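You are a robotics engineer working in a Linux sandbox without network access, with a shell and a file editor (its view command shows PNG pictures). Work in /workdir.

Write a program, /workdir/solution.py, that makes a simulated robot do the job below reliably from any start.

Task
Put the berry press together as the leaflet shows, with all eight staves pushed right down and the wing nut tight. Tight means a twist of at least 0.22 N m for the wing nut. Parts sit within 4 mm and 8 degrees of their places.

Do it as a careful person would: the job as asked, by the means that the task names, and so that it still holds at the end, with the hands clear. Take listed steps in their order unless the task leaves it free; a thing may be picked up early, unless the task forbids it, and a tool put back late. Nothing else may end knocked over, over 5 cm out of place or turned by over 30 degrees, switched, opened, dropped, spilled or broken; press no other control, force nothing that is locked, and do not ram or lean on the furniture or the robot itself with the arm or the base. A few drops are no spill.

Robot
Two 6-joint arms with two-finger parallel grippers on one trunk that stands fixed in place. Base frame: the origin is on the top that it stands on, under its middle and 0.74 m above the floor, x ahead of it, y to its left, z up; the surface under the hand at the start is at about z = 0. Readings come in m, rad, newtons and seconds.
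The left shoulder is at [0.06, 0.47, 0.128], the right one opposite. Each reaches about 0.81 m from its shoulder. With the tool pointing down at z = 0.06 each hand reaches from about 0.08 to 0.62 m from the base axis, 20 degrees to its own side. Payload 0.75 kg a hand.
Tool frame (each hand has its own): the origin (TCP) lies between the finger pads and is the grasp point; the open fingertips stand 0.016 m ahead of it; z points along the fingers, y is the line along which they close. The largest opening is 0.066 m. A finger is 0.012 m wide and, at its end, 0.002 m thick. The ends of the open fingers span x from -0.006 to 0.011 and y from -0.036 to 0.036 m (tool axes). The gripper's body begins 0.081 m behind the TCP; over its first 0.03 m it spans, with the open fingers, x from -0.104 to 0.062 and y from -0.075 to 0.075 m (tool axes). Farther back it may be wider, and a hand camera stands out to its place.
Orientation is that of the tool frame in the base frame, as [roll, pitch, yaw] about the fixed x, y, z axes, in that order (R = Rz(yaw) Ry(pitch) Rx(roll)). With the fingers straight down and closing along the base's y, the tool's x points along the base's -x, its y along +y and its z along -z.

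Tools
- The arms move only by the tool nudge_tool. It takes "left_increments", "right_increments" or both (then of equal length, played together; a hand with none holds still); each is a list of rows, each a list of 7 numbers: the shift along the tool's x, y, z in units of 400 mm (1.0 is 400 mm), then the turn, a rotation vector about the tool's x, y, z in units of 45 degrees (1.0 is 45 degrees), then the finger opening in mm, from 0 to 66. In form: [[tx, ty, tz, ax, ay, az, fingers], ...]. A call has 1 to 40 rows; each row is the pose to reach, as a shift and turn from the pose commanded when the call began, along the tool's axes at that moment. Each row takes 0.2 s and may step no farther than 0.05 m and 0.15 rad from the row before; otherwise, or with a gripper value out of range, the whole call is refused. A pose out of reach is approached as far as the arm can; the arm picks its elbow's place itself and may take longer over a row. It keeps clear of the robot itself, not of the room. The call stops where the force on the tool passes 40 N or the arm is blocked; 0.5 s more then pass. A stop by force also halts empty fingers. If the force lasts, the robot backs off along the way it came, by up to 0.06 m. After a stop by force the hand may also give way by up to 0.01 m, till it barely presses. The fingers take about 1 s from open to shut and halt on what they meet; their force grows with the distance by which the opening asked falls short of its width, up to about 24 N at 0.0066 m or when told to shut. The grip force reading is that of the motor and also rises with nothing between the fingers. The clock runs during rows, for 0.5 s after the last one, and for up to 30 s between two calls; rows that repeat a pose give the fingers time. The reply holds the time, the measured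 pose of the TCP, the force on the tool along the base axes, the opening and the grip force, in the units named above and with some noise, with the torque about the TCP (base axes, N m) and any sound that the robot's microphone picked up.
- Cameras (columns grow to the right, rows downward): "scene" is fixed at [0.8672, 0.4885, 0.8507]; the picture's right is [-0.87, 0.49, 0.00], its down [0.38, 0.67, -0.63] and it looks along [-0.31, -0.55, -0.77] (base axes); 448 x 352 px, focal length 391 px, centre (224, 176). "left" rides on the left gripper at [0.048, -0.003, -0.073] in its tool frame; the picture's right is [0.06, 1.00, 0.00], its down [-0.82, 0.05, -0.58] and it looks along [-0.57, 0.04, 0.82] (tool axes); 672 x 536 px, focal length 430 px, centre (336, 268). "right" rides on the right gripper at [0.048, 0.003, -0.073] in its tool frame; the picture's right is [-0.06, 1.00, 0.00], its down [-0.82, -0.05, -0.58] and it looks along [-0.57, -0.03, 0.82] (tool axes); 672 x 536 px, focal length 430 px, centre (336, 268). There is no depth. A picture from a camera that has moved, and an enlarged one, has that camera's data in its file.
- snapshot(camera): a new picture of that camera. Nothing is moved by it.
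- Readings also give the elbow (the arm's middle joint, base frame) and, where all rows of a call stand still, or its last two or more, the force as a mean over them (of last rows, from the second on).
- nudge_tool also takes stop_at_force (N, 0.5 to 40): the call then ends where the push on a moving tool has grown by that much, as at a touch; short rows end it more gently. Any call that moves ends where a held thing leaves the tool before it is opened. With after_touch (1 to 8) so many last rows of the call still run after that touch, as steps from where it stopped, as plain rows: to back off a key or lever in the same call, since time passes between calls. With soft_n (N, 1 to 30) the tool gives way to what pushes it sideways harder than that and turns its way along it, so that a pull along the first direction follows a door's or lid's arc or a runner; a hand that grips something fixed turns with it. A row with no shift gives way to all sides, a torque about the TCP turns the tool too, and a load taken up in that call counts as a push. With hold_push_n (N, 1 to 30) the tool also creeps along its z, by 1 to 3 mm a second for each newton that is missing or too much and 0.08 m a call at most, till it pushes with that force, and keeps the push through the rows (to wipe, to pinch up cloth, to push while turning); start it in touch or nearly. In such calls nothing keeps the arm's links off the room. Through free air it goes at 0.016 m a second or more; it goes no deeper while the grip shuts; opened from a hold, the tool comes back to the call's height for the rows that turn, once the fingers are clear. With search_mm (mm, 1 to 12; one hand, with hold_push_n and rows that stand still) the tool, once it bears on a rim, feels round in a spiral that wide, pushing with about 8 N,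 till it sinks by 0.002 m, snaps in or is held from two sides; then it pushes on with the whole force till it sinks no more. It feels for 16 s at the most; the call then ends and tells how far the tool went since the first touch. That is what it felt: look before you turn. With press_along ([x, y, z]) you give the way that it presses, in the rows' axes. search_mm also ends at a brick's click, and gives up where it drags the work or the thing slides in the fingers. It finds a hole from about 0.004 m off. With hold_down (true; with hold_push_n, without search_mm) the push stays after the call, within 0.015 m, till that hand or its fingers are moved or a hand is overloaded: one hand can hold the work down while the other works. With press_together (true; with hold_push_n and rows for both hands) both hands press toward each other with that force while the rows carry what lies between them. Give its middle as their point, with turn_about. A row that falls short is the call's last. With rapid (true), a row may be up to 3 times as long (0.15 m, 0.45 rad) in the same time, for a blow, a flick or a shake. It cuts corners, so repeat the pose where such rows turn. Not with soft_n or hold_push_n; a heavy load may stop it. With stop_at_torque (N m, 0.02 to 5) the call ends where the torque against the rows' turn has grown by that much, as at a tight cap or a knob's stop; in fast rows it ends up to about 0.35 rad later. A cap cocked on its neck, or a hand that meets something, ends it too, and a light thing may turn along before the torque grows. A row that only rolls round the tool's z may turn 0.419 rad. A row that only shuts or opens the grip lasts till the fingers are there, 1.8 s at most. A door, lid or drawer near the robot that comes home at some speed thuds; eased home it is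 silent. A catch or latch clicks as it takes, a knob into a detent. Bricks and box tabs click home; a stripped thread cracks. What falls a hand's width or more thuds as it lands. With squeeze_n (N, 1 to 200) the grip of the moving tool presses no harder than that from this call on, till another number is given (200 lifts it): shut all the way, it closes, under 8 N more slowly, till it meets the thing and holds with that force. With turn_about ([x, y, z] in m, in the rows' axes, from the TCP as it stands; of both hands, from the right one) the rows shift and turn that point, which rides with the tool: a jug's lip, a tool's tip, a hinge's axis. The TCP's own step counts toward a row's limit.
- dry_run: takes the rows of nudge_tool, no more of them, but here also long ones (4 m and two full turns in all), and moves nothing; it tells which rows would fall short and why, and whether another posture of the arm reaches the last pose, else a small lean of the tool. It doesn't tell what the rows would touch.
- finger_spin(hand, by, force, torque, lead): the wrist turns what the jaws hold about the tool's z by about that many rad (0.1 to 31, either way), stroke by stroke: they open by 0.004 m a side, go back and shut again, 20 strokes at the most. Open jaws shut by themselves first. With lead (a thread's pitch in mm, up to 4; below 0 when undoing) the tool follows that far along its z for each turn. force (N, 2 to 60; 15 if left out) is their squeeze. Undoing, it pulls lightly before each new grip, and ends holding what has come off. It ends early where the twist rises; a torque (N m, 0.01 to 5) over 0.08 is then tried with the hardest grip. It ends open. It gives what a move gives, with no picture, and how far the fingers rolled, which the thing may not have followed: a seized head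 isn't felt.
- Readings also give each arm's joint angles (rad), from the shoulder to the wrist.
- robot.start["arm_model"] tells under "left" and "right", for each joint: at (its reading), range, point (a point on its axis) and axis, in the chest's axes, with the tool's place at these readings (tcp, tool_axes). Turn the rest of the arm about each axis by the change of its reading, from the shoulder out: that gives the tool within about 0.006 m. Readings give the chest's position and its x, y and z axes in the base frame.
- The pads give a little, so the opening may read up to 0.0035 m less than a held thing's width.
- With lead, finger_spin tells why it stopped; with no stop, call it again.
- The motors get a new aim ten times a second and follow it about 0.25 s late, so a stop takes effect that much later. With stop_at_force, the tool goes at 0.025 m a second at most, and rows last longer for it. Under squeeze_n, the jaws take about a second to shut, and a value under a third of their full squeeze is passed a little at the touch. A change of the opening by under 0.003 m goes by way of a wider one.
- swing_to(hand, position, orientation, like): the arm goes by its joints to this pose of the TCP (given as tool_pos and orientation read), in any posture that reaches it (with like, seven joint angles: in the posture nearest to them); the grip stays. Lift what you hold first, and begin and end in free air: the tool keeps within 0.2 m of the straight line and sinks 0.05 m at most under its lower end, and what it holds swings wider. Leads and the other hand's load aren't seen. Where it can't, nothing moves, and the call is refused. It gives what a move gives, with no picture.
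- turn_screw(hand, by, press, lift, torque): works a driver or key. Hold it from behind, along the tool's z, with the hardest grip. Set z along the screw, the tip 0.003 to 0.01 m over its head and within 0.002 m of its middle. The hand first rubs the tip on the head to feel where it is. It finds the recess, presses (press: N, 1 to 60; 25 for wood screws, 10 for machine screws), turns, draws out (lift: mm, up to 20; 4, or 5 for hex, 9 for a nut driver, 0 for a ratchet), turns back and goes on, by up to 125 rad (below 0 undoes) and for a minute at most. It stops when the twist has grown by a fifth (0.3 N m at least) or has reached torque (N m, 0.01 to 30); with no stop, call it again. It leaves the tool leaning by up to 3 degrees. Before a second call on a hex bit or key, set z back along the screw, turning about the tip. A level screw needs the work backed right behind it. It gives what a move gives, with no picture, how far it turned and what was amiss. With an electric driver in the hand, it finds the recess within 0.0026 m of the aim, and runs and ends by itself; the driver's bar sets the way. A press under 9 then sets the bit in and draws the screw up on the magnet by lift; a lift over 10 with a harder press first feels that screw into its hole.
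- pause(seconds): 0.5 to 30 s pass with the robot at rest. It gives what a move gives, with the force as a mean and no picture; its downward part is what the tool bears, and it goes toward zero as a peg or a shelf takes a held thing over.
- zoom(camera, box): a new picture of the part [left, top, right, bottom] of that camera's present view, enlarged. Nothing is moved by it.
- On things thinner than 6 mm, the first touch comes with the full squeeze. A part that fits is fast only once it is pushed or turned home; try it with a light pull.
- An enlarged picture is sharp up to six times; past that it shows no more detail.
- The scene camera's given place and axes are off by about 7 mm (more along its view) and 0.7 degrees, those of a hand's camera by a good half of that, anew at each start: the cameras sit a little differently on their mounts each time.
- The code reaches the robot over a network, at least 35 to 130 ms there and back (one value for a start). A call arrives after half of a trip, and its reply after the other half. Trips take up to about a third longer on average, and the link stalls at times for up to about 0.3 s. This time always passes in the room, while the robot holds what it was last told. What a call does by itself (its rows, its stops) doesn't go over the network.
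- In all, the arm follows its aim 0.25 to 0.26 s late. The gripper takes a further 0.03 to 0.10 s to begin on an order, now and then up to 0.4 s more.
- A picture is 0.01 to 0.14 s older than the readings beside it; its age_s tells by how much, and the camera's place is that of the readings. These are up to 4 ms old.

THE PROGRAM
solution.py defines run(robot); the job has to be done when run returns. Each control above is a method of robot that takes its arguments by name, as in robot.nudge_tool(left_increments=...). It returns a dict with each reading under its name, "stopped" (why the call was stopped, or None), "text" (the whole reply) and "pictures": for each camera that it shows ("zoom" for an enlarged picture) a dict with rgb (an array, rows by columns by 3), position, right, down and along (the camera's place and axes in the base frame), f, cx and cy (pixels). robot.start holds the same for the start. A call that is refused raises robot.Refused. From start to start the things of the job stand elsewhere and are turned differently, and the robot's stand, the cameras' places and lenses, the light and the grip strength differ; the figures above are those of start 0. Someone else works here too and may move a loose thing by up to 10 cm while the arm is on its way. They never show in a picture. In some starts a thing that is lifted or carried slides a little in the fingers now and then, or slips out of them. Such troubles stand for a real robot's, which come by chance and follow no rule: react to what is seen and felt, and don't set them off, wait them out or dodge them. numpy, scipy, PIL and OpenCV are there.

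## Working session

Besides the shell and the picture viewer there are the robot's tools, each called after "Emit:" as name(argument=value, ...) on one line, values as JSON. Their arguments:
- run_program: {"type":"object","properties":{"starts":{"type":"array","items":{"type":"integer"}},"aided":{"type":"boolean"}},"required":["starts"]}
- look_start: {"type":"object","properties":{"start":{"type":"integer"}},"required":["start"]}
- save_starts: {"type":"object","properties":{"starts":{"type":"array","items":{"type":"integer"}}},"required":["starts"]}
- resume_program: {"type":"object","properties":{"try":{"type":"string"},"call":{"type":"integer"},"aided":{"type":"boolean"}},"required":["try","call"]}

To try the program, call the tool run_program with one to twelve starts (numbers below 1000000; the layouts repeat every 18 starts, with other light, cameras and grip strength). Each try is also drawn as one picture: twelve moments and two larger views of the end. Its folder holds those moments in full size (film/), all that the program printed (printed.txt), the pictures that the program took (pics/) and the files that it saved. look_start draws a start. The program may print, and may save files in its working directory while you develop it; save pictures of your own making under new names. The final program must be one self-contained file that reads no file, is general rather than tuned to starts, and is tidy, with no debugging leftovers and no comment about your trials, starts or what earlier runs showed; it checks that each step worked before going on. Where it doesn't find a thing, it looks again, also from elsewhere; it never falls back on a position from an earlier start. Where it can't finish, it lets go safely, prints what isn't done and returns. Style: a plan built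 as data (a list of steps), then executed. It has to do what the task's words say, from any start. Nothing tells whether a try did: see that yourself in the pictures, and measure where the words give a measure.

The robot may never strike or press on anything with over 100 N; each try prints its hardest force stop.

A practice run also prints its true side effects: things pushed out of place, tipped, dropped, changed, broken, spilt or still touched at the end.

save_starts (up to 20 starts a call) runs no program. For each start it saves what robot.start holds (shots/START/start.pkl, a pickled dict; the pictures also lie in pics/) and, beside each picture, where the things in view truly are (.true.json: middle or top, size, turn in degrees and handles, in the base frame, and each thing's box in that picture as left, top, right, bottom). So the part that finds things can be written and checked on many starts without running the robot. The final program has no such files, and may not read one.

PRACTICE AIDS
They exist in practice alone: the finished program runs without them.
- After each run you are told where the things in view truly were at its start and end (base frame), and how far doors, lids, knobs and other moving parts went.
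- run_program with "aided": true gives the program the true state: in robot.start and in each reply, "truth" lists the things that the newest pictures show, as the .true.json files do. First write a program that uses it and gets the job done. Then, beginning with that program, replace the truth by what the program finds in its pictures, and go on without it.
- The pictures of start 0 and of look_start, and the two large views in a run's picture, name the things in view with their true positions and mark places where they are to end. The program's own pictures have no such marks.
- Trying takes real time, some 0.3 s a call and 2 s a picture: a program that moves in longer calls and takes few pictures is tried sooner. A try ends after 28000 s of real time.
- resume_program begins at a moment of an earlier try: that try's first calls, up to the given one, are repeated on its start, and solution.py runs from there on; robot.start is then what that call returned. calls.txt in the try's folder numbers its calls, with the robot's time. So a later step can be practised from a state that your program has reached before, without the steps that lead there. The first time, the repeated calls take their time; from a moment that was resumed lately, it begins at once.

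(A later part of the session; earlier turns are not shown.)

```bash
cd /workdir; diff -ru src_bak24 src
```

```text
diff -ru src_bak24/c_parts.py src/c_parts.py
--- src_bak24/c_parts.py	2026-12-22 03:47:29.835203674 +0000
+++ src/c_parts.py	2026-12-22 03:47:29.899993356 +0000
@@ -152,9 +152,9 @@
 
 
 def palm_shape():
-    """The rail, the two cameras and the wrist, each somewhat larger than it is."""
+    """The rail with its sliders, the two cameras and the wrist, each somewhat larger than it is."""
     s = Shape(10 * MM)
-    for outline, low, high in (((-36, 36, -78, 78), -116, -80), ((-108, -36, -27, 27), -145, -78),
+    for outline, low, high in (((-36, 36, -78, 78), -116, -80), ((-16, 16, -64, 64), -80, -73), ((-108, -36, -27, 27), -145, -78),
                                ((36, 62, -17, 17), -111, -70), ((-45, 45, -40, 40), -225, -116)):
         s.solid(rectangle(*outline) * MM, low * MM, high * MM)
     return s.done()
diff -ru src_bak24/g_arm.py src/g_arm.py
--- src_bak24/g_arm.py	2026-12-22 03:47:29.835296366 +0000
+++ src/g_arm.py	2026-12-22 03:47:29.900862229 +0000
@@ -67,6 +67,7 @@
         self.goal, self.command, self.in_step = self.q.copy(), self.q.copy(), False
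         self.way, self.trim = np.ones(6, int), np.zeros((2, 6))
         self.opening, self.held, self.hold, self.fingers_seen = min(self.width, WIDE_OPEN), None, None, False
+        self.source, self.balks = None, []
         self.mount = inv(self.as_read(self.q)) @ View.of(robot.start["pictures"][name]).camera
         self.camera = Frame(belief, self, self.mount, spread_of(np.array([4.2, 4.2, 6.5]) * MM, 0.45 * DEG, self.mount))
 
@@ -113,10 +114,14 @@
             raise Trouble(f"the {self.name} arm cannot reach {T[:3, 3].round(3)}")
         return q
 
-    def raised(self, q, height):
-        """Joint angles with the tool so much higher, drawn in as far as that takes."""
+    def balks_near(self, point, distance):
+        """How often the tool has failed to get to somewhere near a point."""
+        return sum(norm(balk - point) < distance for balk in self.balks)
+
+    def raised(self, q, height, straight=True):
+        """Joint angles with the tool so much higher: straight up, drawn in as far as that takes, or from the shoulder."""
         T = self.pose_at(q)
-        for inward in np.arange(0, 0.3, 0.01) if height else ():
+        for inward in np.arange(0, 0.3, 0.01) if height and straight else ():
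             above = self.joints_for(moved(T, height * EZ + inward * unit((self.shoulder - T[:3, 3]) * [1, 1, 0])))
             if above is not None and abs(above[5] - q[5]) < 1:
                 return above
diff -ru src_bak24/i_grasps.py src/i_grasps.py
--- src_bak24/i_grasps.py	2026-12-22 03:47:29.835371295 +0000
+++ src/i_grasps.py	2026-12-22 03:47:29.903485796 +0000
@@ -97,7 +97,8 @@
             if q is not None:
                 lean = angle_between(z, -up) + (slant(thing.kind, held) if thing.kind is not STAVE else 0)
                 cost = (spot.cost + lean + 2.5 * abs(skewed) + 1.5 * abs(spot.across @ up) + 0.03 * norm(q - arm.q)
-                        + 3 * max(0, ELBOW_BEND + 0.5 - q[2]) + 0.3 * abs(q[3]) + 2 * max(0, abs(q[5]) - 2.7))
+                        + 3 * max(0, ELBOW_BEND + 0.5 - q[2]) + 0.3 * abs(q[3]) + 2 * max(0, abs(q[5]) - 2.7)
+                        + sum(0.7 * arm.balks_near(apply(T @ tool, -back * EZ), 12 * MM) for back in (0, STAND_OFF)))
                 opening = spot.width / np.cos(skewed) + 14 * MM * abs(np.tan(skewed)) + 18 * MM
                 found.append(Grasp(spot, tool, held, opening, cost))
     return sorted(found, key=lambda grasp: grasp.cost)
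diff -ru src_bak24/j_handling.py src/j_handling.py
--- src_bak24/j_handling.py	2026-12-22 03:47:29.835403444 +0000
+++ src/j_handling.py	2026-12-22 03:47:29.902868794 +0000
@@ -3,7 +3,7 @@
 # ---------------------------------------------------------------- moving things about
 
 HOVER = 25 * MM
-LIFTS = sorted(itertools.product((0, 0.05, 0.1, 0.17, 0.27), repeat=2), key=sum)
+LIFTS = [(height, True) for height in (0, 0.05, 0.1, 0.17, 0.27)] + [(0.14, False), (0.28, False)]
 
 
 class Handling(World):
@@ -25,10 +25,15 @@
             need = min(gap - 2.5 * MM + growth * (norm(s[:3]) + 0.1 * norm(s[3:])) for (gap, _), s in zip(ends, away))
             return self.clearance(arm, q, obstacles) >= min(need, ample)
 
-        for room, (first, last) in itertools.product(((0.08, 22 * MM), (0.01, 10 * MM)), LIFTS):
-            corners = [arm.q, arm.raised(arm.q, first), arm.raised(goal, last), goal]
-            legs = [(a, b) for a, b in itertools.pairwise(corners) if norm(a - b) > 1e-6]
-            if all(is_free(q, *room) for a, b in legs for q in arm.sweep(a, b, 0.02)):
+        @functools.cache
+        def is_open(a, b, room):
+            return a == b or all(is_free(q, *room) for q in arm.sweep(np.array(a), np.array(b), 0.02))
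+
+        lifts = sorted(itertools.product(LIFTS, LIFTS), key=lambda pair: sum(height + (not straight) for height, straight in pair))
+        for room, (first, last) in itertools.product(((0.08, 22 * MM), (0.01, 10 * MM)), lifts):
+            corners = [tuple(q) for q in (arm.q, arm.raised(arm.q, *first), arm.raised(goal, *last), goal)]
+            if all(is_open(*corners[k:k + 2], room) for k in (0, 2, 1)):
+                legs = [np.array(leg) for leg in itertools.pairwise(corners) if leg[0] != leg[1]]
                 return [q for a, b in legs for q in arm.sweep(a, b, 0.03 if arm.held else 0.042)]
         return None
 
@@ -45,6 +50,7 @@
             self.rest(self.other(arm), insist=False)
             way = self.route(arm, arrival[0])
         if way is None:
+            arm.balks.append(T[:3, 3])
             raise Trouble(f"the {arm.name} arm finds no free way")
         arm.follow(way + arrival[1:])
 
@@ -90,14 +96,18 @@
     def nearest_arm(self, place):
         return min(self.arms, key=lambda arm: norm(arm.shoulder - place) + 9 * bool(arm.held))
 
+    def glance(self, things):
+        """Looks with the scene camera for lost things near where they last were."""
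+        for thing in things:
+            if thing.seen and not thing.found:
+                self.discover(self.zoom(thing.position, 0.3), self.scene, self.cells(thing.position, 0.11), [thing])
+
     def search(self, things):
         """Looks for things that are not found, farther and farther afield and from more sides."""
         def missing():
             return [thing for thing in things if not thing.found]
 
-        for thing in missing():
-            if thing.seen:
-                self.discover(self.zoom(thing.position, 0.3), self.scene, self.cells(thing.position, 0.11), [thing])
+        self.glance(things)
         if missing():
             for arm in self.arms:
                 self.rest(arm)
@@ -122,6 +132,8 @@
     def sight(self, arm, thing, shifted=2 * MM):
         """Learns with the hand's camera just where a loose thing is; False if it is not where it was."""
         view = self.look(arm, [thing])
+        lost = [t for t in self.things if not t.found and t.parent is None and norm((t.position - thing.position)[:2]) < 0.15]
+        self.discover(view, arm.camera, self.cells(thing.position, 0.06), lost)
         thing.loosen(spread_of(np.array([shifted, shifted, 0.5 * MM]), np.array([1, 1, 3]) * DEG))
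         if self.see(view, arm.camera, thing, 0.5):
             self.ground(thing)
@@ -136,9 +148,8 @@
         view = self.mosaic([t.position for t in things]) if things else None
         for thing in things:
             match = self.match(view, self.scene, thing, [thing.body], self.bodies([thing]), spread_of(1.5 * MM, 2 * DEG))
-            if match.count > 50 and match.score < 0.3:
-                thing.found = False
-                self.discover(self.zoom(thing.position, 0.3), self.scene, self.cells(thing.position, 0.11), [thing])
+            thing.found = match.count <= 50 or match.score >= 0.3
+        self.glance([t for t in self.things if t.parent is None and t.kind is not PAN])
 
     # ---- holding things
 
@@ -156,7 +167,7 @@
         y = tool[:3, 1]
         squared = pose(centre - y * (y @ (centre - tool[:3, 3])), aligning(across * np.sign(across @ y), y)) @ pose(-centre)
         thing.put(squared @ T, spread_of(np.array([1.5, 0.6, 1.5]) * MM, np.array([1.5, 3, 1.5]) * DEG, tool), arm)
-        arm.held, arm.hold = thing, spot
+        arm.held, arm.hold, arm.source = thing, spot, None
 
     def see_held(self, view, arm, swing=2 * DEG):
         """Learns how the held thing lies in the fingers, where it may have slid or swung; False if it is not made out."""
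@@ -178,12 +189,13 @@
         """Moves the open fingers in along their length, to T."""
         near, back, trim = T @ shift(z=-0.45 * STAND_OFF), T @ shift(z=-6 * MM), arm.trim.copy()
         arm.follow(arm.line(arm.pose_at(arm.goal), near, 12 * MM) + arm.line(near, T, 6 * MM) + [arm.must_reach(T)])
-        if (T[:3, 3] - arm.position) @ T[:3, 2] > 7.5 * MM:
+        if (T[:3, 3] - arm.position) @ T[:3, 2] < 7.5 * MM and norm(arm.position - T[:3, 3]) > 2 * MM:
+            arm.follow(arm.line(T, back) + arm.line(back, T, 2.5 * MM))
+        if norm(arm.position - T[:3, 3]) > 7 * MM:
             arm.trim = trim
+            arm.balks.append(T[:3, 3])
             self.withdraw(arm, -STAND_OFF * T[:3, 2])
-            raise Trouble(f"the {arm.name} fingers met something on their way in")
-        if norm(arm.position - T[:3, 3]) > 2 * MM:
-            arm.follow(arm.line(T, back) + arm.line(back, T, 2.5 * MM))
+            raise Trouble(f"the {arm.name} fingers did not get to their place")
 
     def pick(self, arm, thing, grasp):
         arm.opening = grasp.opening
@@ -196,6 +208,7 @@
             raise Trouble(f"the {thing.kind.name} lies otherwise than it seemed")
         self.close_in(arm, thing.pose @ grasp.tool)
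         self.shut_on(arm, thing, grasp.pinch)
+        arm.source = arm.pose
         self.withdraw(arm, 45 * MM * EZ, 30 * MM * (EZ - arm.pose[:3, 2]))
 
     def put_down(self, arm, goal):
diff -ru src_bak24/k_assembly.py src/k_assembly.py
--- src_bak24/k_assembly.py	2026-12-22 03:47:29.835435620 +0000
+++ src/k_assembly.py	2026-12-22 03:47:29.904964169 +0000
@@ -135,7 +135,7 @@
                 costs[k] += 0.2 + 1.5 * to_site[k]
         return [(costs[k], spots[k] + EZ * self.level(spots[k])) for k in sorted(free, key=lambda k: costs[k])]
 
-    def table_plan(self, arm, thing, held, width, spots, suits=lambda goal: True):
+    def table_plan(self, arm, thing, held, width, spots, suits=lambda goal: True, leeway=0.0):
         """The best (cost, pose) in which an arm that holds a thing like this can let go of it at one of the spots."""
         way, obstacles = release_pose(thing.kind, held), self.standing(thing)
         if way is None:
@@ -148,12 +148,14 @@
             for cost, p in spots:
                 if len(near) < 14 and norm((p - arm.shoulder)[:2]) < reach - 0.025 and all(norm(p - n) > spacing for _, n in near):
                     near.append((cost, p))
-            return [(3 * cost, shift(*p + EZ * (thing.kind.height(way) + 3 * MM)) @ turn(EZ, yaw) @ way)
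+            return [(3 * cost + arm.balks_near(p, 0.08), shift(*p + EZ * (thing.kind.height(way) + 3 * MM)) @ turn(EZ, yaw) @ way)
                     for cost, p in near for yaw in np.arange(24) * 15 * DEG]
 
         def fits(goal, bodies):
-            return (obstacles.gap(bodies) > 9 * MM and obstacles.gap([(thing.shape, goal)]) > 12 * MM
-                    and obstacles.height(bodies) > 0 and arm.joints_for(goal @ held @ shift(z=-STAND_OFF), 0.05) is not None
+            beyond = [arm.joints_for(T, 0.05) for T in (goal @ held @ shift(z=-STAND_OFF), moved(goal @ held, 0.042 * EZ))]
+            return (obstacles.gap(bodies) > 9 * MM - leeway and obstacles.gap([(thing.shape, goal)]) > 12 * MM - leeway
+                    and obstacles.height(bodies) > -leeway
+                    and all(q is not None and obstacles.gap(arm.bodies(q, width)) > 9 * MM - leeway for q in beyond)
                     and not self.hinders(thing.kind, apply(goal, thing.shape.corners), self.site) and suits(goal))
 
         plans = (best_goal(arm, held, width + 14 * MM, goals(spacing), (0, 0.042), fits) for spacing in (25 * MM, 80 * MM))
@@ -172,10 +174,10 @@
         if plan is None and arm is self.helper and taker is self.builder and not taker.held and self.hand_over():
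             self.rest(arm)
             return self.set_aside(taker, taker)
-        plan = plan or self.table_plan(*task)
-        if plan is None:
+        plan = plan or self.table_plan(*task) or self.table_plan(*task, leeway=6 * MM)
+        if plan is None and arm.source is None:
             raise Trouble(f"there is no place to put the {thing.kind.name} down")
-        self.put_down(arm, plan[1])
+        self.put_down(arm, plan[1] if plan else arm.source @ thing.local)
 
     def empty_hands(self, arms):
         for arm in arms:
@@ -334,7 +336,7 @@
         """The best of the seat's equal poses for a thing held like this, and how far above it the hand must let go."""
         base, obstacles = self.base_of(seat).pose, self.standing(thing)
         top = SPINDLE_TOP - PAN_FLOOR + 5 * MM if seat.kind is CAGE else seat.entry
-        for drop in np.array({TUBE: (8, 12, 16, 20), CAGE: (0, 4, 8, 12), NUT: (6,)}.get(seat.kind, (0,))) * MM:
+        for drop in np.array({TUBE: (12, 16, 20, 24), CAGE: (0, 4, 6, 8), NUT: (6,)}.get(seat.kind, (0,))) * MM:
             goals = [(0, moved(base @ seat.local @ like, drop * EZ)) for like in seat.kind.likes()]
             goals = [(cost, goal) for cost, goal in goals if (goal @ held)[2, 2] < (-0.985 if seat.kind is NUT else -0.7)]
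             plan = best_goal(self.builder, held, width + 7 * MM, goals, (0, top + 25 * MM - drop),
@@ -430,11 +432,15 @@
         if not giver.held:
             if not any(t.found for t in self.loose(STAVE)):
                 self.search(self.loose(STAVE)[:1])
-            stave = min((t for t in self.loose(STAVE) if t.found), key=lambda t: norm(t.position - giver.shoulder))
-            grasps = free_grasps(giver, stave, self.standing(stave), lambda g: g.held[2, 0] * g.pinch.centre[2] < 0)
-            grasp = next((g for g in itertools.islice(grasps, 6) if self.meeting_plan(stave, g.held, g.pinch.width)), None)
-            if grasp is None:
-                self.relay(stave, giver)
+            staves = sorted((t for t in self.loose(STAVE) if t.found),
+                            key=lambda t: norm(t.position - giver.shoulder) + giver.balks_near(t.position, 45 * MM))
+            for stave in staves:
+                grasps = free_grasps(giver, stave, self.standing(stave), lambda g: g.held[2, 0] * g.pinch.centre[2] < 0, (120, 120, 120))
+                grasp = next((g for g in itertools.islice(grasps, 6) if self.meeting_plan(stave, g.held, g.pinch.width)), None)
+                if grasp:
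+                    break
+            else:
+                self.relay(staves[0], giver)
                 raise Trouble("a stave had to be moved first")
             self.pick(giver, stave, grasp)
         if not self.hand_over():
@@ -533,7 +539,7 @@
         self.lower(self.rise_of(seat, thing) - seat.entry + 9 * MM, 3 * MM)
         if seat.kind is NUT:
             return self.stir(seat, seat.entry - 2.5 * MM, (2.5, 4)) and self.start_thread(seat)
-        if not self.stir(seat, seat.entry - 4.5 * MM, (3, 4.5, 6, 7.5)[:1 + attempt // 2 if is_stave else 4]):
+        if not self.stir(seat, max(seat.entry - 4.5 * MM, drop), (3, 4.5, 6, 7.5)[:1 + attempt // 2 if is_stave else 4]):
             return False
         if is_stave:
             self.lower(11 * MM, 5.5 * MM)
@@ -545,7 +551,10 @@
         return self.rise_of(seat, thing) < drop + 9 * MM and beside < 7 * MM
 
     def insert(self, seat, local, drop):
-        """Gets the held part to its seat; whenever it catches, it is drawn out, looked at afresh and lined up anew."""
+        """Gets the held part to its seat; whenever it catches, it is drawn out, looked at afresh and lined up anew.
+
+        If that does not help, it goes back on the table, to be taken differently.
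+        """
         arm, thing = self.builder, self.builder.held
         for attempt in range(5):
             self.line_up(seat, local, seat.entry + 6 * MM)
@@ -555,6 +564,8 @@
             if seat.kind is STAVE:
                 self.look_aside(arm)
                 self.travel(arm, self.above(seat, local, seat.entry + 13 * MM))
+        self.withdraw(arm, (SPINDLE_TOP - PAN_FLOOR if seat.kind is CAGE else 20 * MM) * EZ)
+        self.set_aside(arm, self.helper if seat.kind is STAVE else arm)
         raise Trouble(f"the {thing.kind.name} does not go in")
 
     def take_back(self, seat):
```

```bash
cd /workdir; cat src/j_handling.py; cat src/f_finding.py
```

```text
# ---------------------------------------------------------------- moving things about

HOVER = 25 * MM
LIFTS = [(height, True) for height in (0, 0.05, 0.1, 0.17, 0.27)] + [(0.14, False), (0.28, False)]


class Handling(World):
    """Carrying, picking, putting down and searching, with either arm."""

    def clearance(self, arm, q, obstacles, opening=None):
        bodies = arm.bodies(q, max(arm.width, arm.opening) if opening is None else opening)
        if arm.held:
            bodies.append((arm.held.shape, bodies[2][1] @ arm.held.local))
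        return min(obstacles.gap(bodies), obstacles.height(bodies))

    def route(self, arm, goal):
        """Goals that lead the arm to other joint angles, over whatever is in between; None if there is no way."""
        obstacles = self.obstacles(arm, arm.held)
        ends = [(self.clearance(arm, q, obstacles), arm.pose_at(q)) for q in (arm.q, goal)]

        def is_free(q, growth, ample):
            away = [step_between(T, arm.pose_at(q)) for _, T in ends]
            need = min(gap - 2.5 * MM + growth * (norm(s[:3]) + 0.1 * norm(s[3:])) for (gap, _), s in zip(ends, away))
            return self.clearance(arm, q, obstacles) >= min(need, ample)

        @functools.cache
        def is_open(a, b, room):
            return a == b or all(is_free(q, *room) for q in arm.sweep(np.array(a), np.array(b), 0.02))

        lifts = sorted(itertools.product(LIFTS, LIFTS), key=lambda pair: sum(height + (not straight) for height, straight in pair))
        for room, (first, last) in itertools.product(((0.08, 22 * MM), (0.01, 10 * MM)), lifts):
            corners = [tuple(q) for q in (arm.q, arm.raised(arm.q, *first), arm.raised(goal, *last), goal)]
            if all(is_open(*corners[k:k + 2], room) for k in (0, 2, 1)):
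                legs = [np.array(leg) for leg in itertools.pairwise(corners) if leg[0] != leg[1]]
                return [q for a, b in legs for q in arm.sweep(a, b, 0.03 if arm.held else 0.042)]
        return None

    def other(self, arm):
        return self.arms[arm is self.arms[0]]

    def travel(self, arm, T, direction=-EZ, insist=True):
        """Takes the tool to T by a free way, arriving along a direction; the other hand, if empty, may have to give way."""
        if not arm.in_step:
            arm.regain_step()
        arrival = arm.run_up(T, direction)
        way = self.route(arm, arrival[0])
        if way is None and insist and not self.other(arm).held:
            self.rest(self.other(arm), insist=False)
            way = self.route(arm, arrival[0])
        if way is None:
            arm.balks.append(T[:3, 3])
            raise Trouble(f"the {arm.name} arm finds no free way")
        arm.follow(way + arrival[1:])

    def rest(self, arm, insist=True):
        """Folds the arm away at its own side of the table."""
        T = pose(arm.shoulder + [0.25, 0.03 * arm.side, 0.15], DOWN)
        if norm(arm.position - T[:3, 3]) > 0.04:
            self.travel(arm, T, insist=insist)

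    def make_way(self, arm):
        self.rest(self.other(arm))

    def withdraw(self, arm, *offsets):
        """Moves the tool off in a straight line, by the first of the offsets that is within reach."""
        for offset in offsets:
            if arm.joints_for(moved(arm.pose_at(arm.goal), offset)) is not None:
                goals = arm.onward(offset, 12 * MM)
                arm.follow(goals + goals[-1:], free=False)
                return
        arm.follow(arm.sweep(arm.goal, arm.raised(arm.goal, 0.05), 0.015), free=False)

    # ---- looking for things

    def survey_poses(self, arm, place):
        """Poses from which the hand's camera looks down at a place, the steepest first."""
        heading = heading_of(place - arm.shoulder)
        for distance, pitch in itertools.product((0.3, 0.38), np.arange(-15, 36, 10) * DEG):
            axes = turn(EZ, heading) @ turn(EY, -pitch) @ pose(axes=DOWN)
            sight = arm.mount[:3, 3] + distance * np.array([-np.sin(17 * DEG), 0, np.cos(17 * DEG)])
            T = pose(place - axes[:3, :3] @ sight, axes)
            q = arm.joints_for(T, 0.1)
            if q is not None and self.clearance(arm, q, self.obstacles(arm, arm.held)) > 25 * MM:
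                yield T

    def inspect(self, arm, place, without=(), landmarks=3):
        """Brings the hand's camera over a place and takes a picture; None if it cannot get there."""
        T = next(self.survey_poses(arm, place), None)
        if T is None:
            return None
        self.travel(arm, T)
        return self.look(arm, without, landmarks)

    def nearest_arm(self, place):
        return min(self.arms, key=lambda arm: norm(arm.shoulder - place) + 9 * bool(arm.held))

    def glance(self, things):
        """Looks with the scene camera for lost things near where they last were."""
        for thing in things:
            if thing.seen and not thing.found:
                self.discover(self.zoom(thing.position, 0.3), self.scene, self.cells(thing.position, 0.11), [thing])

    def search(self, things):
        """Looks for things that are not found, farther and farther afield and from more sides."""
        def missing():
            return [thing for thing in things if not thing.found]

        self.glance(things)
        if missing():
            for arm in self.arms:
                self.rest(arm)
            self.discover(self.mosaic(self.cells()), self.scene, self.cells(), missing())
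        grid = apply(self.board.pose, [[x, y, 0] for y in (0.27, -0.33, -0.02) for x in (-0.1, 0.08)])
        kin = [t.position for t in self.things if t.found and t.parent is None and any(t.kind is m.kind for m in missing())]
        likely = [t.position for t in missing() if t.seen] + ([np.mean(kin, 0)] if kin else [])
        offsets = np.array([[0, 0, 0], [0.04, 0.08, 0], [-0.04, -0.08, 0]])
        near = [(0, place + offset) for offset in offsets for place in likely]
        afield = [(leniency, place + offset) for leniency, offset in zip((0, 0, 0.1), offsets) for place in grid]
        for leniency, place in near + afield + [(0.1, place) for place in likely]:
            if not missing():
                return
            arm = self.nearest_arm(place)
            self.make_way(arm)
            view = self.inspect(arm, place * [1, 1, 0])
            if view:
                self.discover(view, arm.camera, self.cells(place, 0.2), missing(), leniency)
        if missing():
            raise Trouble(f"the {missing()[0].kind.name} is not to be found")

    def sight(self, arm, thing, shifted=2 * MM):
        """Learns with the hand's camera just where a loose thing is; False if it is not where it was."""
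        view = self.look(arm, [thing])
        lost = [t for t in self.things if not t.found and t.parent is None and norm((t.position - thing.position)[:2]) < 0.15]
        self.discover(view, arm.camera, self.cells(thing.position, 0.06), lost)
        thing.loosen(spread_of(np.array([shifted, shifted, 0.5 * MM]), np.array([1, 1, 3]) * DEG))
        if self.see(view, arm.camera, thing, 0.5):
            self.ground(thing)
            return True
        thing.found = False
        self.discover(view, arm.camera, self.cells(thing.position, 0.11), [thing])
        return False

    def take_stock(self):
        """Looks whether the loose things still lie where they did, and finds anew those that plainly do not."""
        things = [t for t in self.things if t.found and t.parent is None and t.kind is not PAN]
        view = self.mosaic([t.position for t in things]) if things else None
        for thing in things:
            match = self.match(view, self.scene, thing, [thing.body], self.bodies([thing]), spread_of(1.5 * MM, 2 * DEG))
            thing.found = match.count <= 50 or match.score >= 0.3
        self.glance([t for t in self.things if t.parent is None and t.kind is not PAN])

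    # ---- holding things

    def shut_on(self, arm, thing, spot):
        """Shuts the fingers on a thing, which comes to lie square and midway between them."""
        T, opening = thing.pose, arm.opening
        arm.set_opening(0)
        if not -4.5 * MM < arm.width - spot.width < 2.5 * MM:
            width = arm.width
            arm.set_opening(opening)
            self.withdraw(arm, -STAND_OFF * arm.pose[:3, 2])
            thing.loosen(spread_of(np.array([4, 4, 1]) * MM, np.array([2, 2, 8]) * DEG))
            raise Trouble(f"the fingers missed the {thing.kind.name}, shutting to {width / MM:.0f} mm")
        tool, centre, across = arm.pose, apply(T, spot.centre), T[:3, :3] @ spot.across
        y = tool[:3, 1]
        squared = pose(centre - y * (y @ (centre - tool[:3, 3])), aligning(across * np.sign(across @ y), y)) @ pose(-centre)
        thing.put(squared @ T, spread_of(np.array([1.5, 0.6, 1.5]) * MM, np.array([1.5, 3, 1.5]) * DEG, tool), arm)
        arm.held, arm.hold, arm.source = thing, spot, None

    def see_held(self, view, arm, swing=2 * DEG):
        """Learns how the held thing lies in the fingers, where it may have slid or swung; False if it is not made out."""
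        thing = arm.held
        about = carry(apply(thing.pose, arm.hold.centre), thing.position)

        def slip(size, angle):
            return size ** 2 * about @ spread_of(np.array([1, 0.2, 1]) * MM, np.array([0.2, 1, 0.2]) * angle, arm.pose) @ about.T

        thing.loosen(slip(0.2, swing))
        return self.see(view, arm.camera, thing, 0.3 if thing.kind is NUT else 0.42, (slip(1.5, swing), slip(6, 2 * DEG)))

    def let_go(self, arm, wider, parent=None):
        thing, arm.held = arm.held, None
        thing.attach(parent)
        arm.set_opening(arm.hold.width + wider)

    def close_in(self, arm, T):
        """Moves the open fingers in along their length, to T."""
        near, back, trim = T @ shift(z=-0.45 * STAND_OFF), T @ shift(z=-6 * MM), arm.trim.copy()
        arm.follow(arm.line(arm.pose_at(arm.goal), near, 12 * MM) + arm.line(near, T, 6 * MM) + [arm.must_reach(T)])
        if (T[:3, 3] - arm.position) @ T[:3, 2] < 7.5 * MM and norm(arm.position - T[:3, 3]) > 2 * MM:
            arm.follow(arm.line(T, back) + arm.line(back, T, 2.5 * MM))
        if norm(arm.position - T[:3, 3]) > 7 * MM:
            arm.trim = trim
            arm.balks.append(T[:3, 3])
            self.withdraw(arm, -STAND_OFF * T[:3, 2])
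            raise Trouble(f"the {arm.name} fingers did not get to their place")

    def pick(self, arm, thing, grasp):
        arm.opening = grasp.opening
        planned = thing.pose @ grasp.tool
        self.travel(arm, planned @ shift(z=-STAND_OFF), planned[:3, 2])
        if not self.sight(arm, thing):
            raise Trouble(f"the {thing.kind.name} is not where it was")
        grasp = free_grasp(arm, thing, replace(grasp, pinch=replace(grasp.pinch, give=4 * MM)), self.obstacles(arm, thing), -1 * MM)
        if grasp is None or norm(step_between(thing.pose @ grasp.tool @ shift(z=-STAND_OFF), arm.pose)[:3]) > 25 * MM:
            raise Trouble(f"the {thing.kind.name} lies otherwise than it seemed")
        self.close_in(arm, thing.pose @ grasp.tool)
        self.shut_on(arm, thing, grasp.pinch)
        arm.source = arm.pose
        self.withdraw(arm, 45 * MM * EZ, 30 * MM * (EZ - arm.pose[:3, 2]))

    def put_down(self, arm, goal):
        """Sets the held thing on the table with the pose goal, which may be tilted so that it falls flat."""
        thing = arm.held
        self.travel(arm, moved(goal @ inv(thing.local), HOVER * EZ))
        self.see_held(self.look(arm), arm)
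        T = goal @ inv(thing.local)
        obstacles, opening = self.obstacles(arm, thing), arm.hold.width + 14 * MM
        T = moved(T, -EZ * min(obstacles.height([(thing.shape, moved(goal, 0.03 * EZ))]) - 0.029,
                               obstacles.height(hand_bodies(moved(T, 0.03 * EZ), opening)) - 0.03))
        arm.follow(arm.line(arm.pose_at(arm.goal), T, 6 * MM) + [arm.must_reach(T)], free=False)
        self.let_go(arm, 14 * MM)
        thing.left_at.append(thing.position)
        self.withdraw(arm, -STAND_OFF * T[:3, 2], STAND_OFF * EZ)
        flat = self.fallen_flat(thing.kind, thing.pose)
        doubt = 2 * MM + norm(rotvec(inv(flat) @ thing.pose)) * thing.shape.radius / 3
        thing.put(flat, spread_of(np.array([doubt, doubt, 0.5 * MM]), np.array([1, 1, 5]) * DEG))
        self.sight(arm, thing)

    def fallen_flat(self, kind, T):
        """Where a thing that is let go at T comes to lie, tipping over its lowest edge."""
        up = max((sign * T[:3, :3] @ kind.rests[0][2, :3] for sign in (1, -1)), key=lambda v: v[2])
        fall, corners = aligning(up if up[2] > 0.5 else unit(EZ - up[2] * up), EZ), apply(T, kind.shape.corners)
        foot = corners[corners[:, 2] < corners[:, 2].min() + 2 * MM].mean(0)
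        place, flat = foot + fall @ (T[:3, 3] - foot), fall @ T[:3, :3]
        return pose([*place[:2], self.level(place) + kind.height(flat)], flat)


# ---------------------------------------------------------------- finding things anywhere in a picture

CELL = 0.115


def beyond_board(board, points):
    """How far points lie outside the board's outline (below 0 inside it)."""
    return (np.abs(apply(inv(board), points)[..., :2]) - BOARD_SIZE / 2).max(-1)


def tints(rgb):
    """Lightness, redness and yellowness."""
    return np.log(np.asarray(rgb, np.float32) + 10) @ np.float32([[0.5, 1, 0], [0.5, -1, 1], [0, 0, -1]])


def board_tint(view, board):
    grid = np.stack(np.meshgrid(*[np.linspace(-0.5, 0.5, 70) * size for size in BOARD_SIZE], BOARD_TOP), -1)
    pixels = view.project(apply(board, grid.reshape(-1, 3)))
    u, v = pixels[view.shows(pixels)].round().astype(int).T
    return np.median(tints(view.rgb[v, u]), 0) if len(u) > 30 else tints([210, 160, 100])


def likeness(kind, rgb, reference):
    """How well colours suit a kind of thing, from 0 to 1; a glare says little either way."""
    middle, leeway = np.float32(kind.tint)
    suit = np.exp(-0.5 * (((tints(rgb) - reference - middle) / leeway) ** 2).sum(-1))
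    return np.maximum(suit, 0.5 * (np.asarray(rgb)[..., :2].min(-1) > 245))


def face_pixels(view, shape, T, count=50):
    """Pixels that lie well within a shape's picture."""
    inner = np.vstack([piece.mean(0) + share * (piece - piece.mean(0)) for piece in shape.pieces for share in (0.6, 0.8)])
    return view.project(apply(T, inner[np.random.default_rng(0).permutation(len(inner))[:count]]))


def mouth_pixel(view, shape, T):
    """Where a view looks into the shape's bore, or None."""
    facing = unit(view.eye - T[:3, 3]) @ T[:3, 2]
    if shape.mouths and abs(facing) > 0.25:
        return view.project(apply(T, [EZ * shape.mouths[int(facing > 0)]]))
    return None


def dark_spots(view, scale):
    """How much each pixel lies in a dark patch of about a bore's size, from 0 to 1."""
    light = cv2.GaussianBlur(tints(view.rgb)[..., 0], (0, 0), 1.2 * MM * scale)
    wide, near = (np.ones((int(size * scale) | 1,) * 2, np.uint8) for size in (20 * MM, 8 * MM))
    return np.clip(cv2.dilate(cv2.morphologyEx(light, cv2.MORPH_BLACKHAT, wide), near) / 0.6, 0, 1)


def outline_of(view, shape, T):
    return cv2.convexHull(np.clip(view.project(apply(T, shape.corners)), -9999, 9999).astype(np.float32))


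def lying_ways(kind, board, place):
    """Groups of ways in which a kind of thing may be turned at a place: flat, or leaning off the board's edge."""
    ways = [(np.eye(4), rest) for rest in kind.rests]
    local = apply(inv(board), place)
    for k in range(2):
        if abs(abs(local[k]) - BOARD_SIZE[k] / 2) < CELL / 2 + 0.02:
            ways += [(turn(cross(EZ, board[:3, k]) * np.sign(local[k]), lean), kind.rests[0]) for lean in kind.leans]
    for tilt, rest in ways:
        if rest is UPRIGHT:
            span = 2 * np.pi / (kind.fold * kind.twins) if kind.fold else 0.1
        else:
            span = np.pi
        yield [tilt @ turn(EZ, yaw) @ rest for yaw in np.arange(0, span - 0.01, 9 * DEG)]


def candidates_in_cell(view, kinds, board, place, reference):
    """The best matches [(merit, kind, pose)] of the kinds' outlines and colours in one square of the table."""
    square = place + np.c_[centred(CELL, CELL), np.zeros(4)]
    if ((square - view.eye) @ view.camera[:3, 2]).min() < 0.05 or not view.shows(view.project([*square, place])).any():
        return
    scale = view.f / ((place - view.eye) @ view.camera[:3, 2])
    shrink = max(1, round(1.3 * MM * scale))
    border = int(max(kind.shape.radius + norm(kind.shape.middle) for kind in kinds) * scale / shrink) + 25
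    near = view.part(view.project(square), border * shrink, shrink)
    if near is None:
        return
    corners = np.clip(near.project(square), 0, [near.width - 1, near.height - 1]).astype(int)
    low, size = corners.min(0), np.ptp(corners, axis=0) + 1

    def windows(maps):
        padded = np.pad(maps, [(0, 0)] * (maps.ndim - 2) + [(border, border)] * 2)
        return np.lib.stride_tricks.sliding_window_view(padded, size[::-1], (-2, -1))

    def starts(pixels):
        return tuple((low + border + np.round(pixels - near.project(place)).astype(int).clip(-border, border)).T[::-1])

    def merits(kind, T, suits):
        _, pixels, normals, _ = visible_edges(near, kind.shape, T, most=int(60 + 1500 * kind.shape.radius), clipped=False)
        (v, u), bins = starts(pixels), direction_bins(normals)
        main = np.abs(normals @ np.linalg.eigh(normals.T @ normals)[1][:, 1]) > 0.85
        a, b = (edges[bins[g], v[g], u[g]].sum(0, np.int16) / np.float32(128 * max(g.sum(), 8)) for g in (main, ~main))
        merit = (0.6 * np.minimum(a, b) + 0.2 * (a + b)) * (0.4 + suits[starts(face_pixels(near, kind.shape, T, 16))].mean(0))
        mouth = mouth_pixel(near, kind.shape, T)
        return merit * (0.75 if mouth is None else 0.3 + 0.7 * dark[starts(mouth)][0])

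    edges = near.edge_maps(2).astype(np.int16)
    edges = windows(edges - edges.sum(0, np.int16) // (2 * BINS))
    dark = windows(dark_spots(near, scale / shrink))
    for kind in kinds:
        suits = likeness(kind, cv2.blur(near.rgb, (3, 3)), reference).astype(np.float32) * ~near.mask
        if cv2.blur(suits, (9, 9)).max() < 0.25:
            continue
        suits = windows(suits)
        for ways in lying_ways(kind, board, place):
            poses = [pose(place + EZ * kind.height(way), way) for way in ways]
            every = np.array([merits(kind, T, suits) for T in poses])
            best = every.max(0)
            for v, u in np.argwhere((best == cv2.dilate(best, np.ones((15, 15), np.uint8))) & (best > 0.14)):
                T = moved(poses[every[:, v, u].argmax()], near.on_level(low + [u, v], place[2]) - place)
                yield float(best[v, u]), kind, T


def shared(outline, other):
    """The share of a convex outline's area that another covers."""
    return cv2.intersectConvexConvex(outline, other)[0] / max(cv2.contourArea(outline), 1)


def covered(view, bodies):
    """The view with the bodies' outlines masked."""
    mask = view.mask.astype(np.uint8)
    for shape, T in bodies:
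        for corners in shape.pieces:
            points = apply(T, corners)
            if ((points - view.eye) @ view.camera[:3, 2]).min() > 5 * MM:
                cv2.fillConvexPoly(mask, cv2.convexHull(view.project(points).round().astype(np.int32)), 1)
    grown = cv2.dilate(mask, np.ones((5, 5), np.uint8)) > 0
    return View(view.rgb, view.f, view.centre, view.camera, grown)


def ear_evidence(view, kind, T, others, reference):
    """How well the edges and colours in a view bear out a thing's ears at T; what is hidden counts neither way."""
    bodies = [(kind.shape, T), *others]
    _, pixels, normals, _ = visible_edges(view, kind.ears, T, bodies)
    skin = apply(T, kind.ears.skin)
    spots = view.project(skin[unhidden(skin, view.eye, bodies)])
    u, v = spots[view.shows(spots)].round().astype(int).T
    if not len(pixels):
        return 0.0
    gaps, strengths = view.edges_across(pixels, normals, 3)
    return ((strengths * np.exp(-0.5 * (gaps / 2) ** 2) - 0.25).sum() / len(kind.ears.points)
            + (likeness(kind, view.rgb[v, u], reference) - 0.25).sum() / len(skin))


def best_twin(view, kind, T, others, reference, before=None):
    """Of the turns in which a thing looks much the same, the one that matches best; in doubt, the one it had before."""
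    near = view.part(view.project(T[:3, 3] + kind.shape.radius * np.vstack([np.eye(3), -np.eye(3)])), 40)
    flips = (UPRIGHT, FLIPPED) if abs(T[2, 2]) < 0.5 else (UPRIGHT,)
    twins = [T @ flip @ turn(EZ, 2 * np.pi * k / (kind.fold * kind.twins)) for flip in flips for k in range(kind.twins)]
    return max(twins, key=lambda twin: ear_evidence(near, kind, twin, others, reference)
               - (0 if before is None else 0.1 * min(1, norm(rotvec(inv(before) @ twin)) / (40 * DEG))))


def colour_score(view, kind, T, reference):
    """How well the colours in a thing's picture, and the darkness of its bore, suit it: from 0.3 to 1."""
    pixels = face_pixels(view, kind.shape, T)
    near = view.part(pixels, 40)
    u, v = pixels[view.shows(pixels)].round().astype(int).T
    if near is None or not len(u):
        return 0.3
    score = min(1, 0.45 + 1.5 * np.percentile(likeness(kind, view.rgb[v, u], reference), 60))
    mouth = mouth_pixel(near, kind.shape, T)
    if mouth is not None and near.shows(mouth)[0]:
        u, v = mouth[0].round().astype(int)
        score *= min(1, 0.65 + 0.7 * dark_spots(near, view.f / norm(T[:3, 3] - view.eye))[v, u])
    return float(score)


def refined(view, kind, T, board, others, reference):
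    """A rough match made exact: (score, kind, pose)."""
    leaning = kind.leans and abs(beyond_board(board, T[:3, 3])) < kind.shape.radius + 0.01
    tilt = (7 if leaning or (kind is CAGE and T[2, 2] < 0.5) else 0.7) * DEG
    spread = spread_of(3 * MM, np.array([tilt, tilt, 5 * DEG]))
    match = fit(view, [(kind.shape, T)], T[:3, 3], spread, others)
    if kind.twins > 1 and match.score > 0.3:
        T = best_twin(view, kind, nudged(T, match.step), others, reference)
        match = fit(view, [(kind.shape, T)], T[:3, 3], spread / 2, others)
    T = nudged(T, match.step)
    whole = len(visible_edges(view, kind.shape, T, clipped=False)[0])
    return match.score * min(1, match.count / (0.6 * whole + 1)) * colour_score(view, kind, T, reference), kind, T


def spot(view, wanted, board, places, others):
    """Matches [(score, kind, pose)] for the wanted things {kind: number}, the best first."""
    reference = board_tint(view, board)
    rough = sorted((c for place in places for c in candidates_in_cell(view, list(wanted), board, place, reference)),
                   key=lambda c: -c[0])
    matches = []
    for kind, number in wanted.items():
        sites = []
        for T in (c[2] for c in rough if c[1] is kind):
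            site = next((s for s in sites if norm(T[:3, 3] - s[0][:3, 3]) < max(20 * MM, 0.5 * kind.shape.radius)), None)
            if site is None and len(sites) < number + (2 if kind.twins > 1 else 4):
                sites.append([T])
            elif site and all(norm(np.abs(T[2, :3]) - np.abs(other[2, :3])) > 0.15 for other in site):
                site.append(T)
        for site in sites:
            best = refined(view, kind, site[0], board, others, reference)
            for T in site[1:4]:
                if best[0] < 0.7:
                    best = max(best, refined(view, kind, T, board, others, reference), key=lambda m: m[0])
            matches.append(best)
    return sorted(matches, key=lambda m: -m[0])
```

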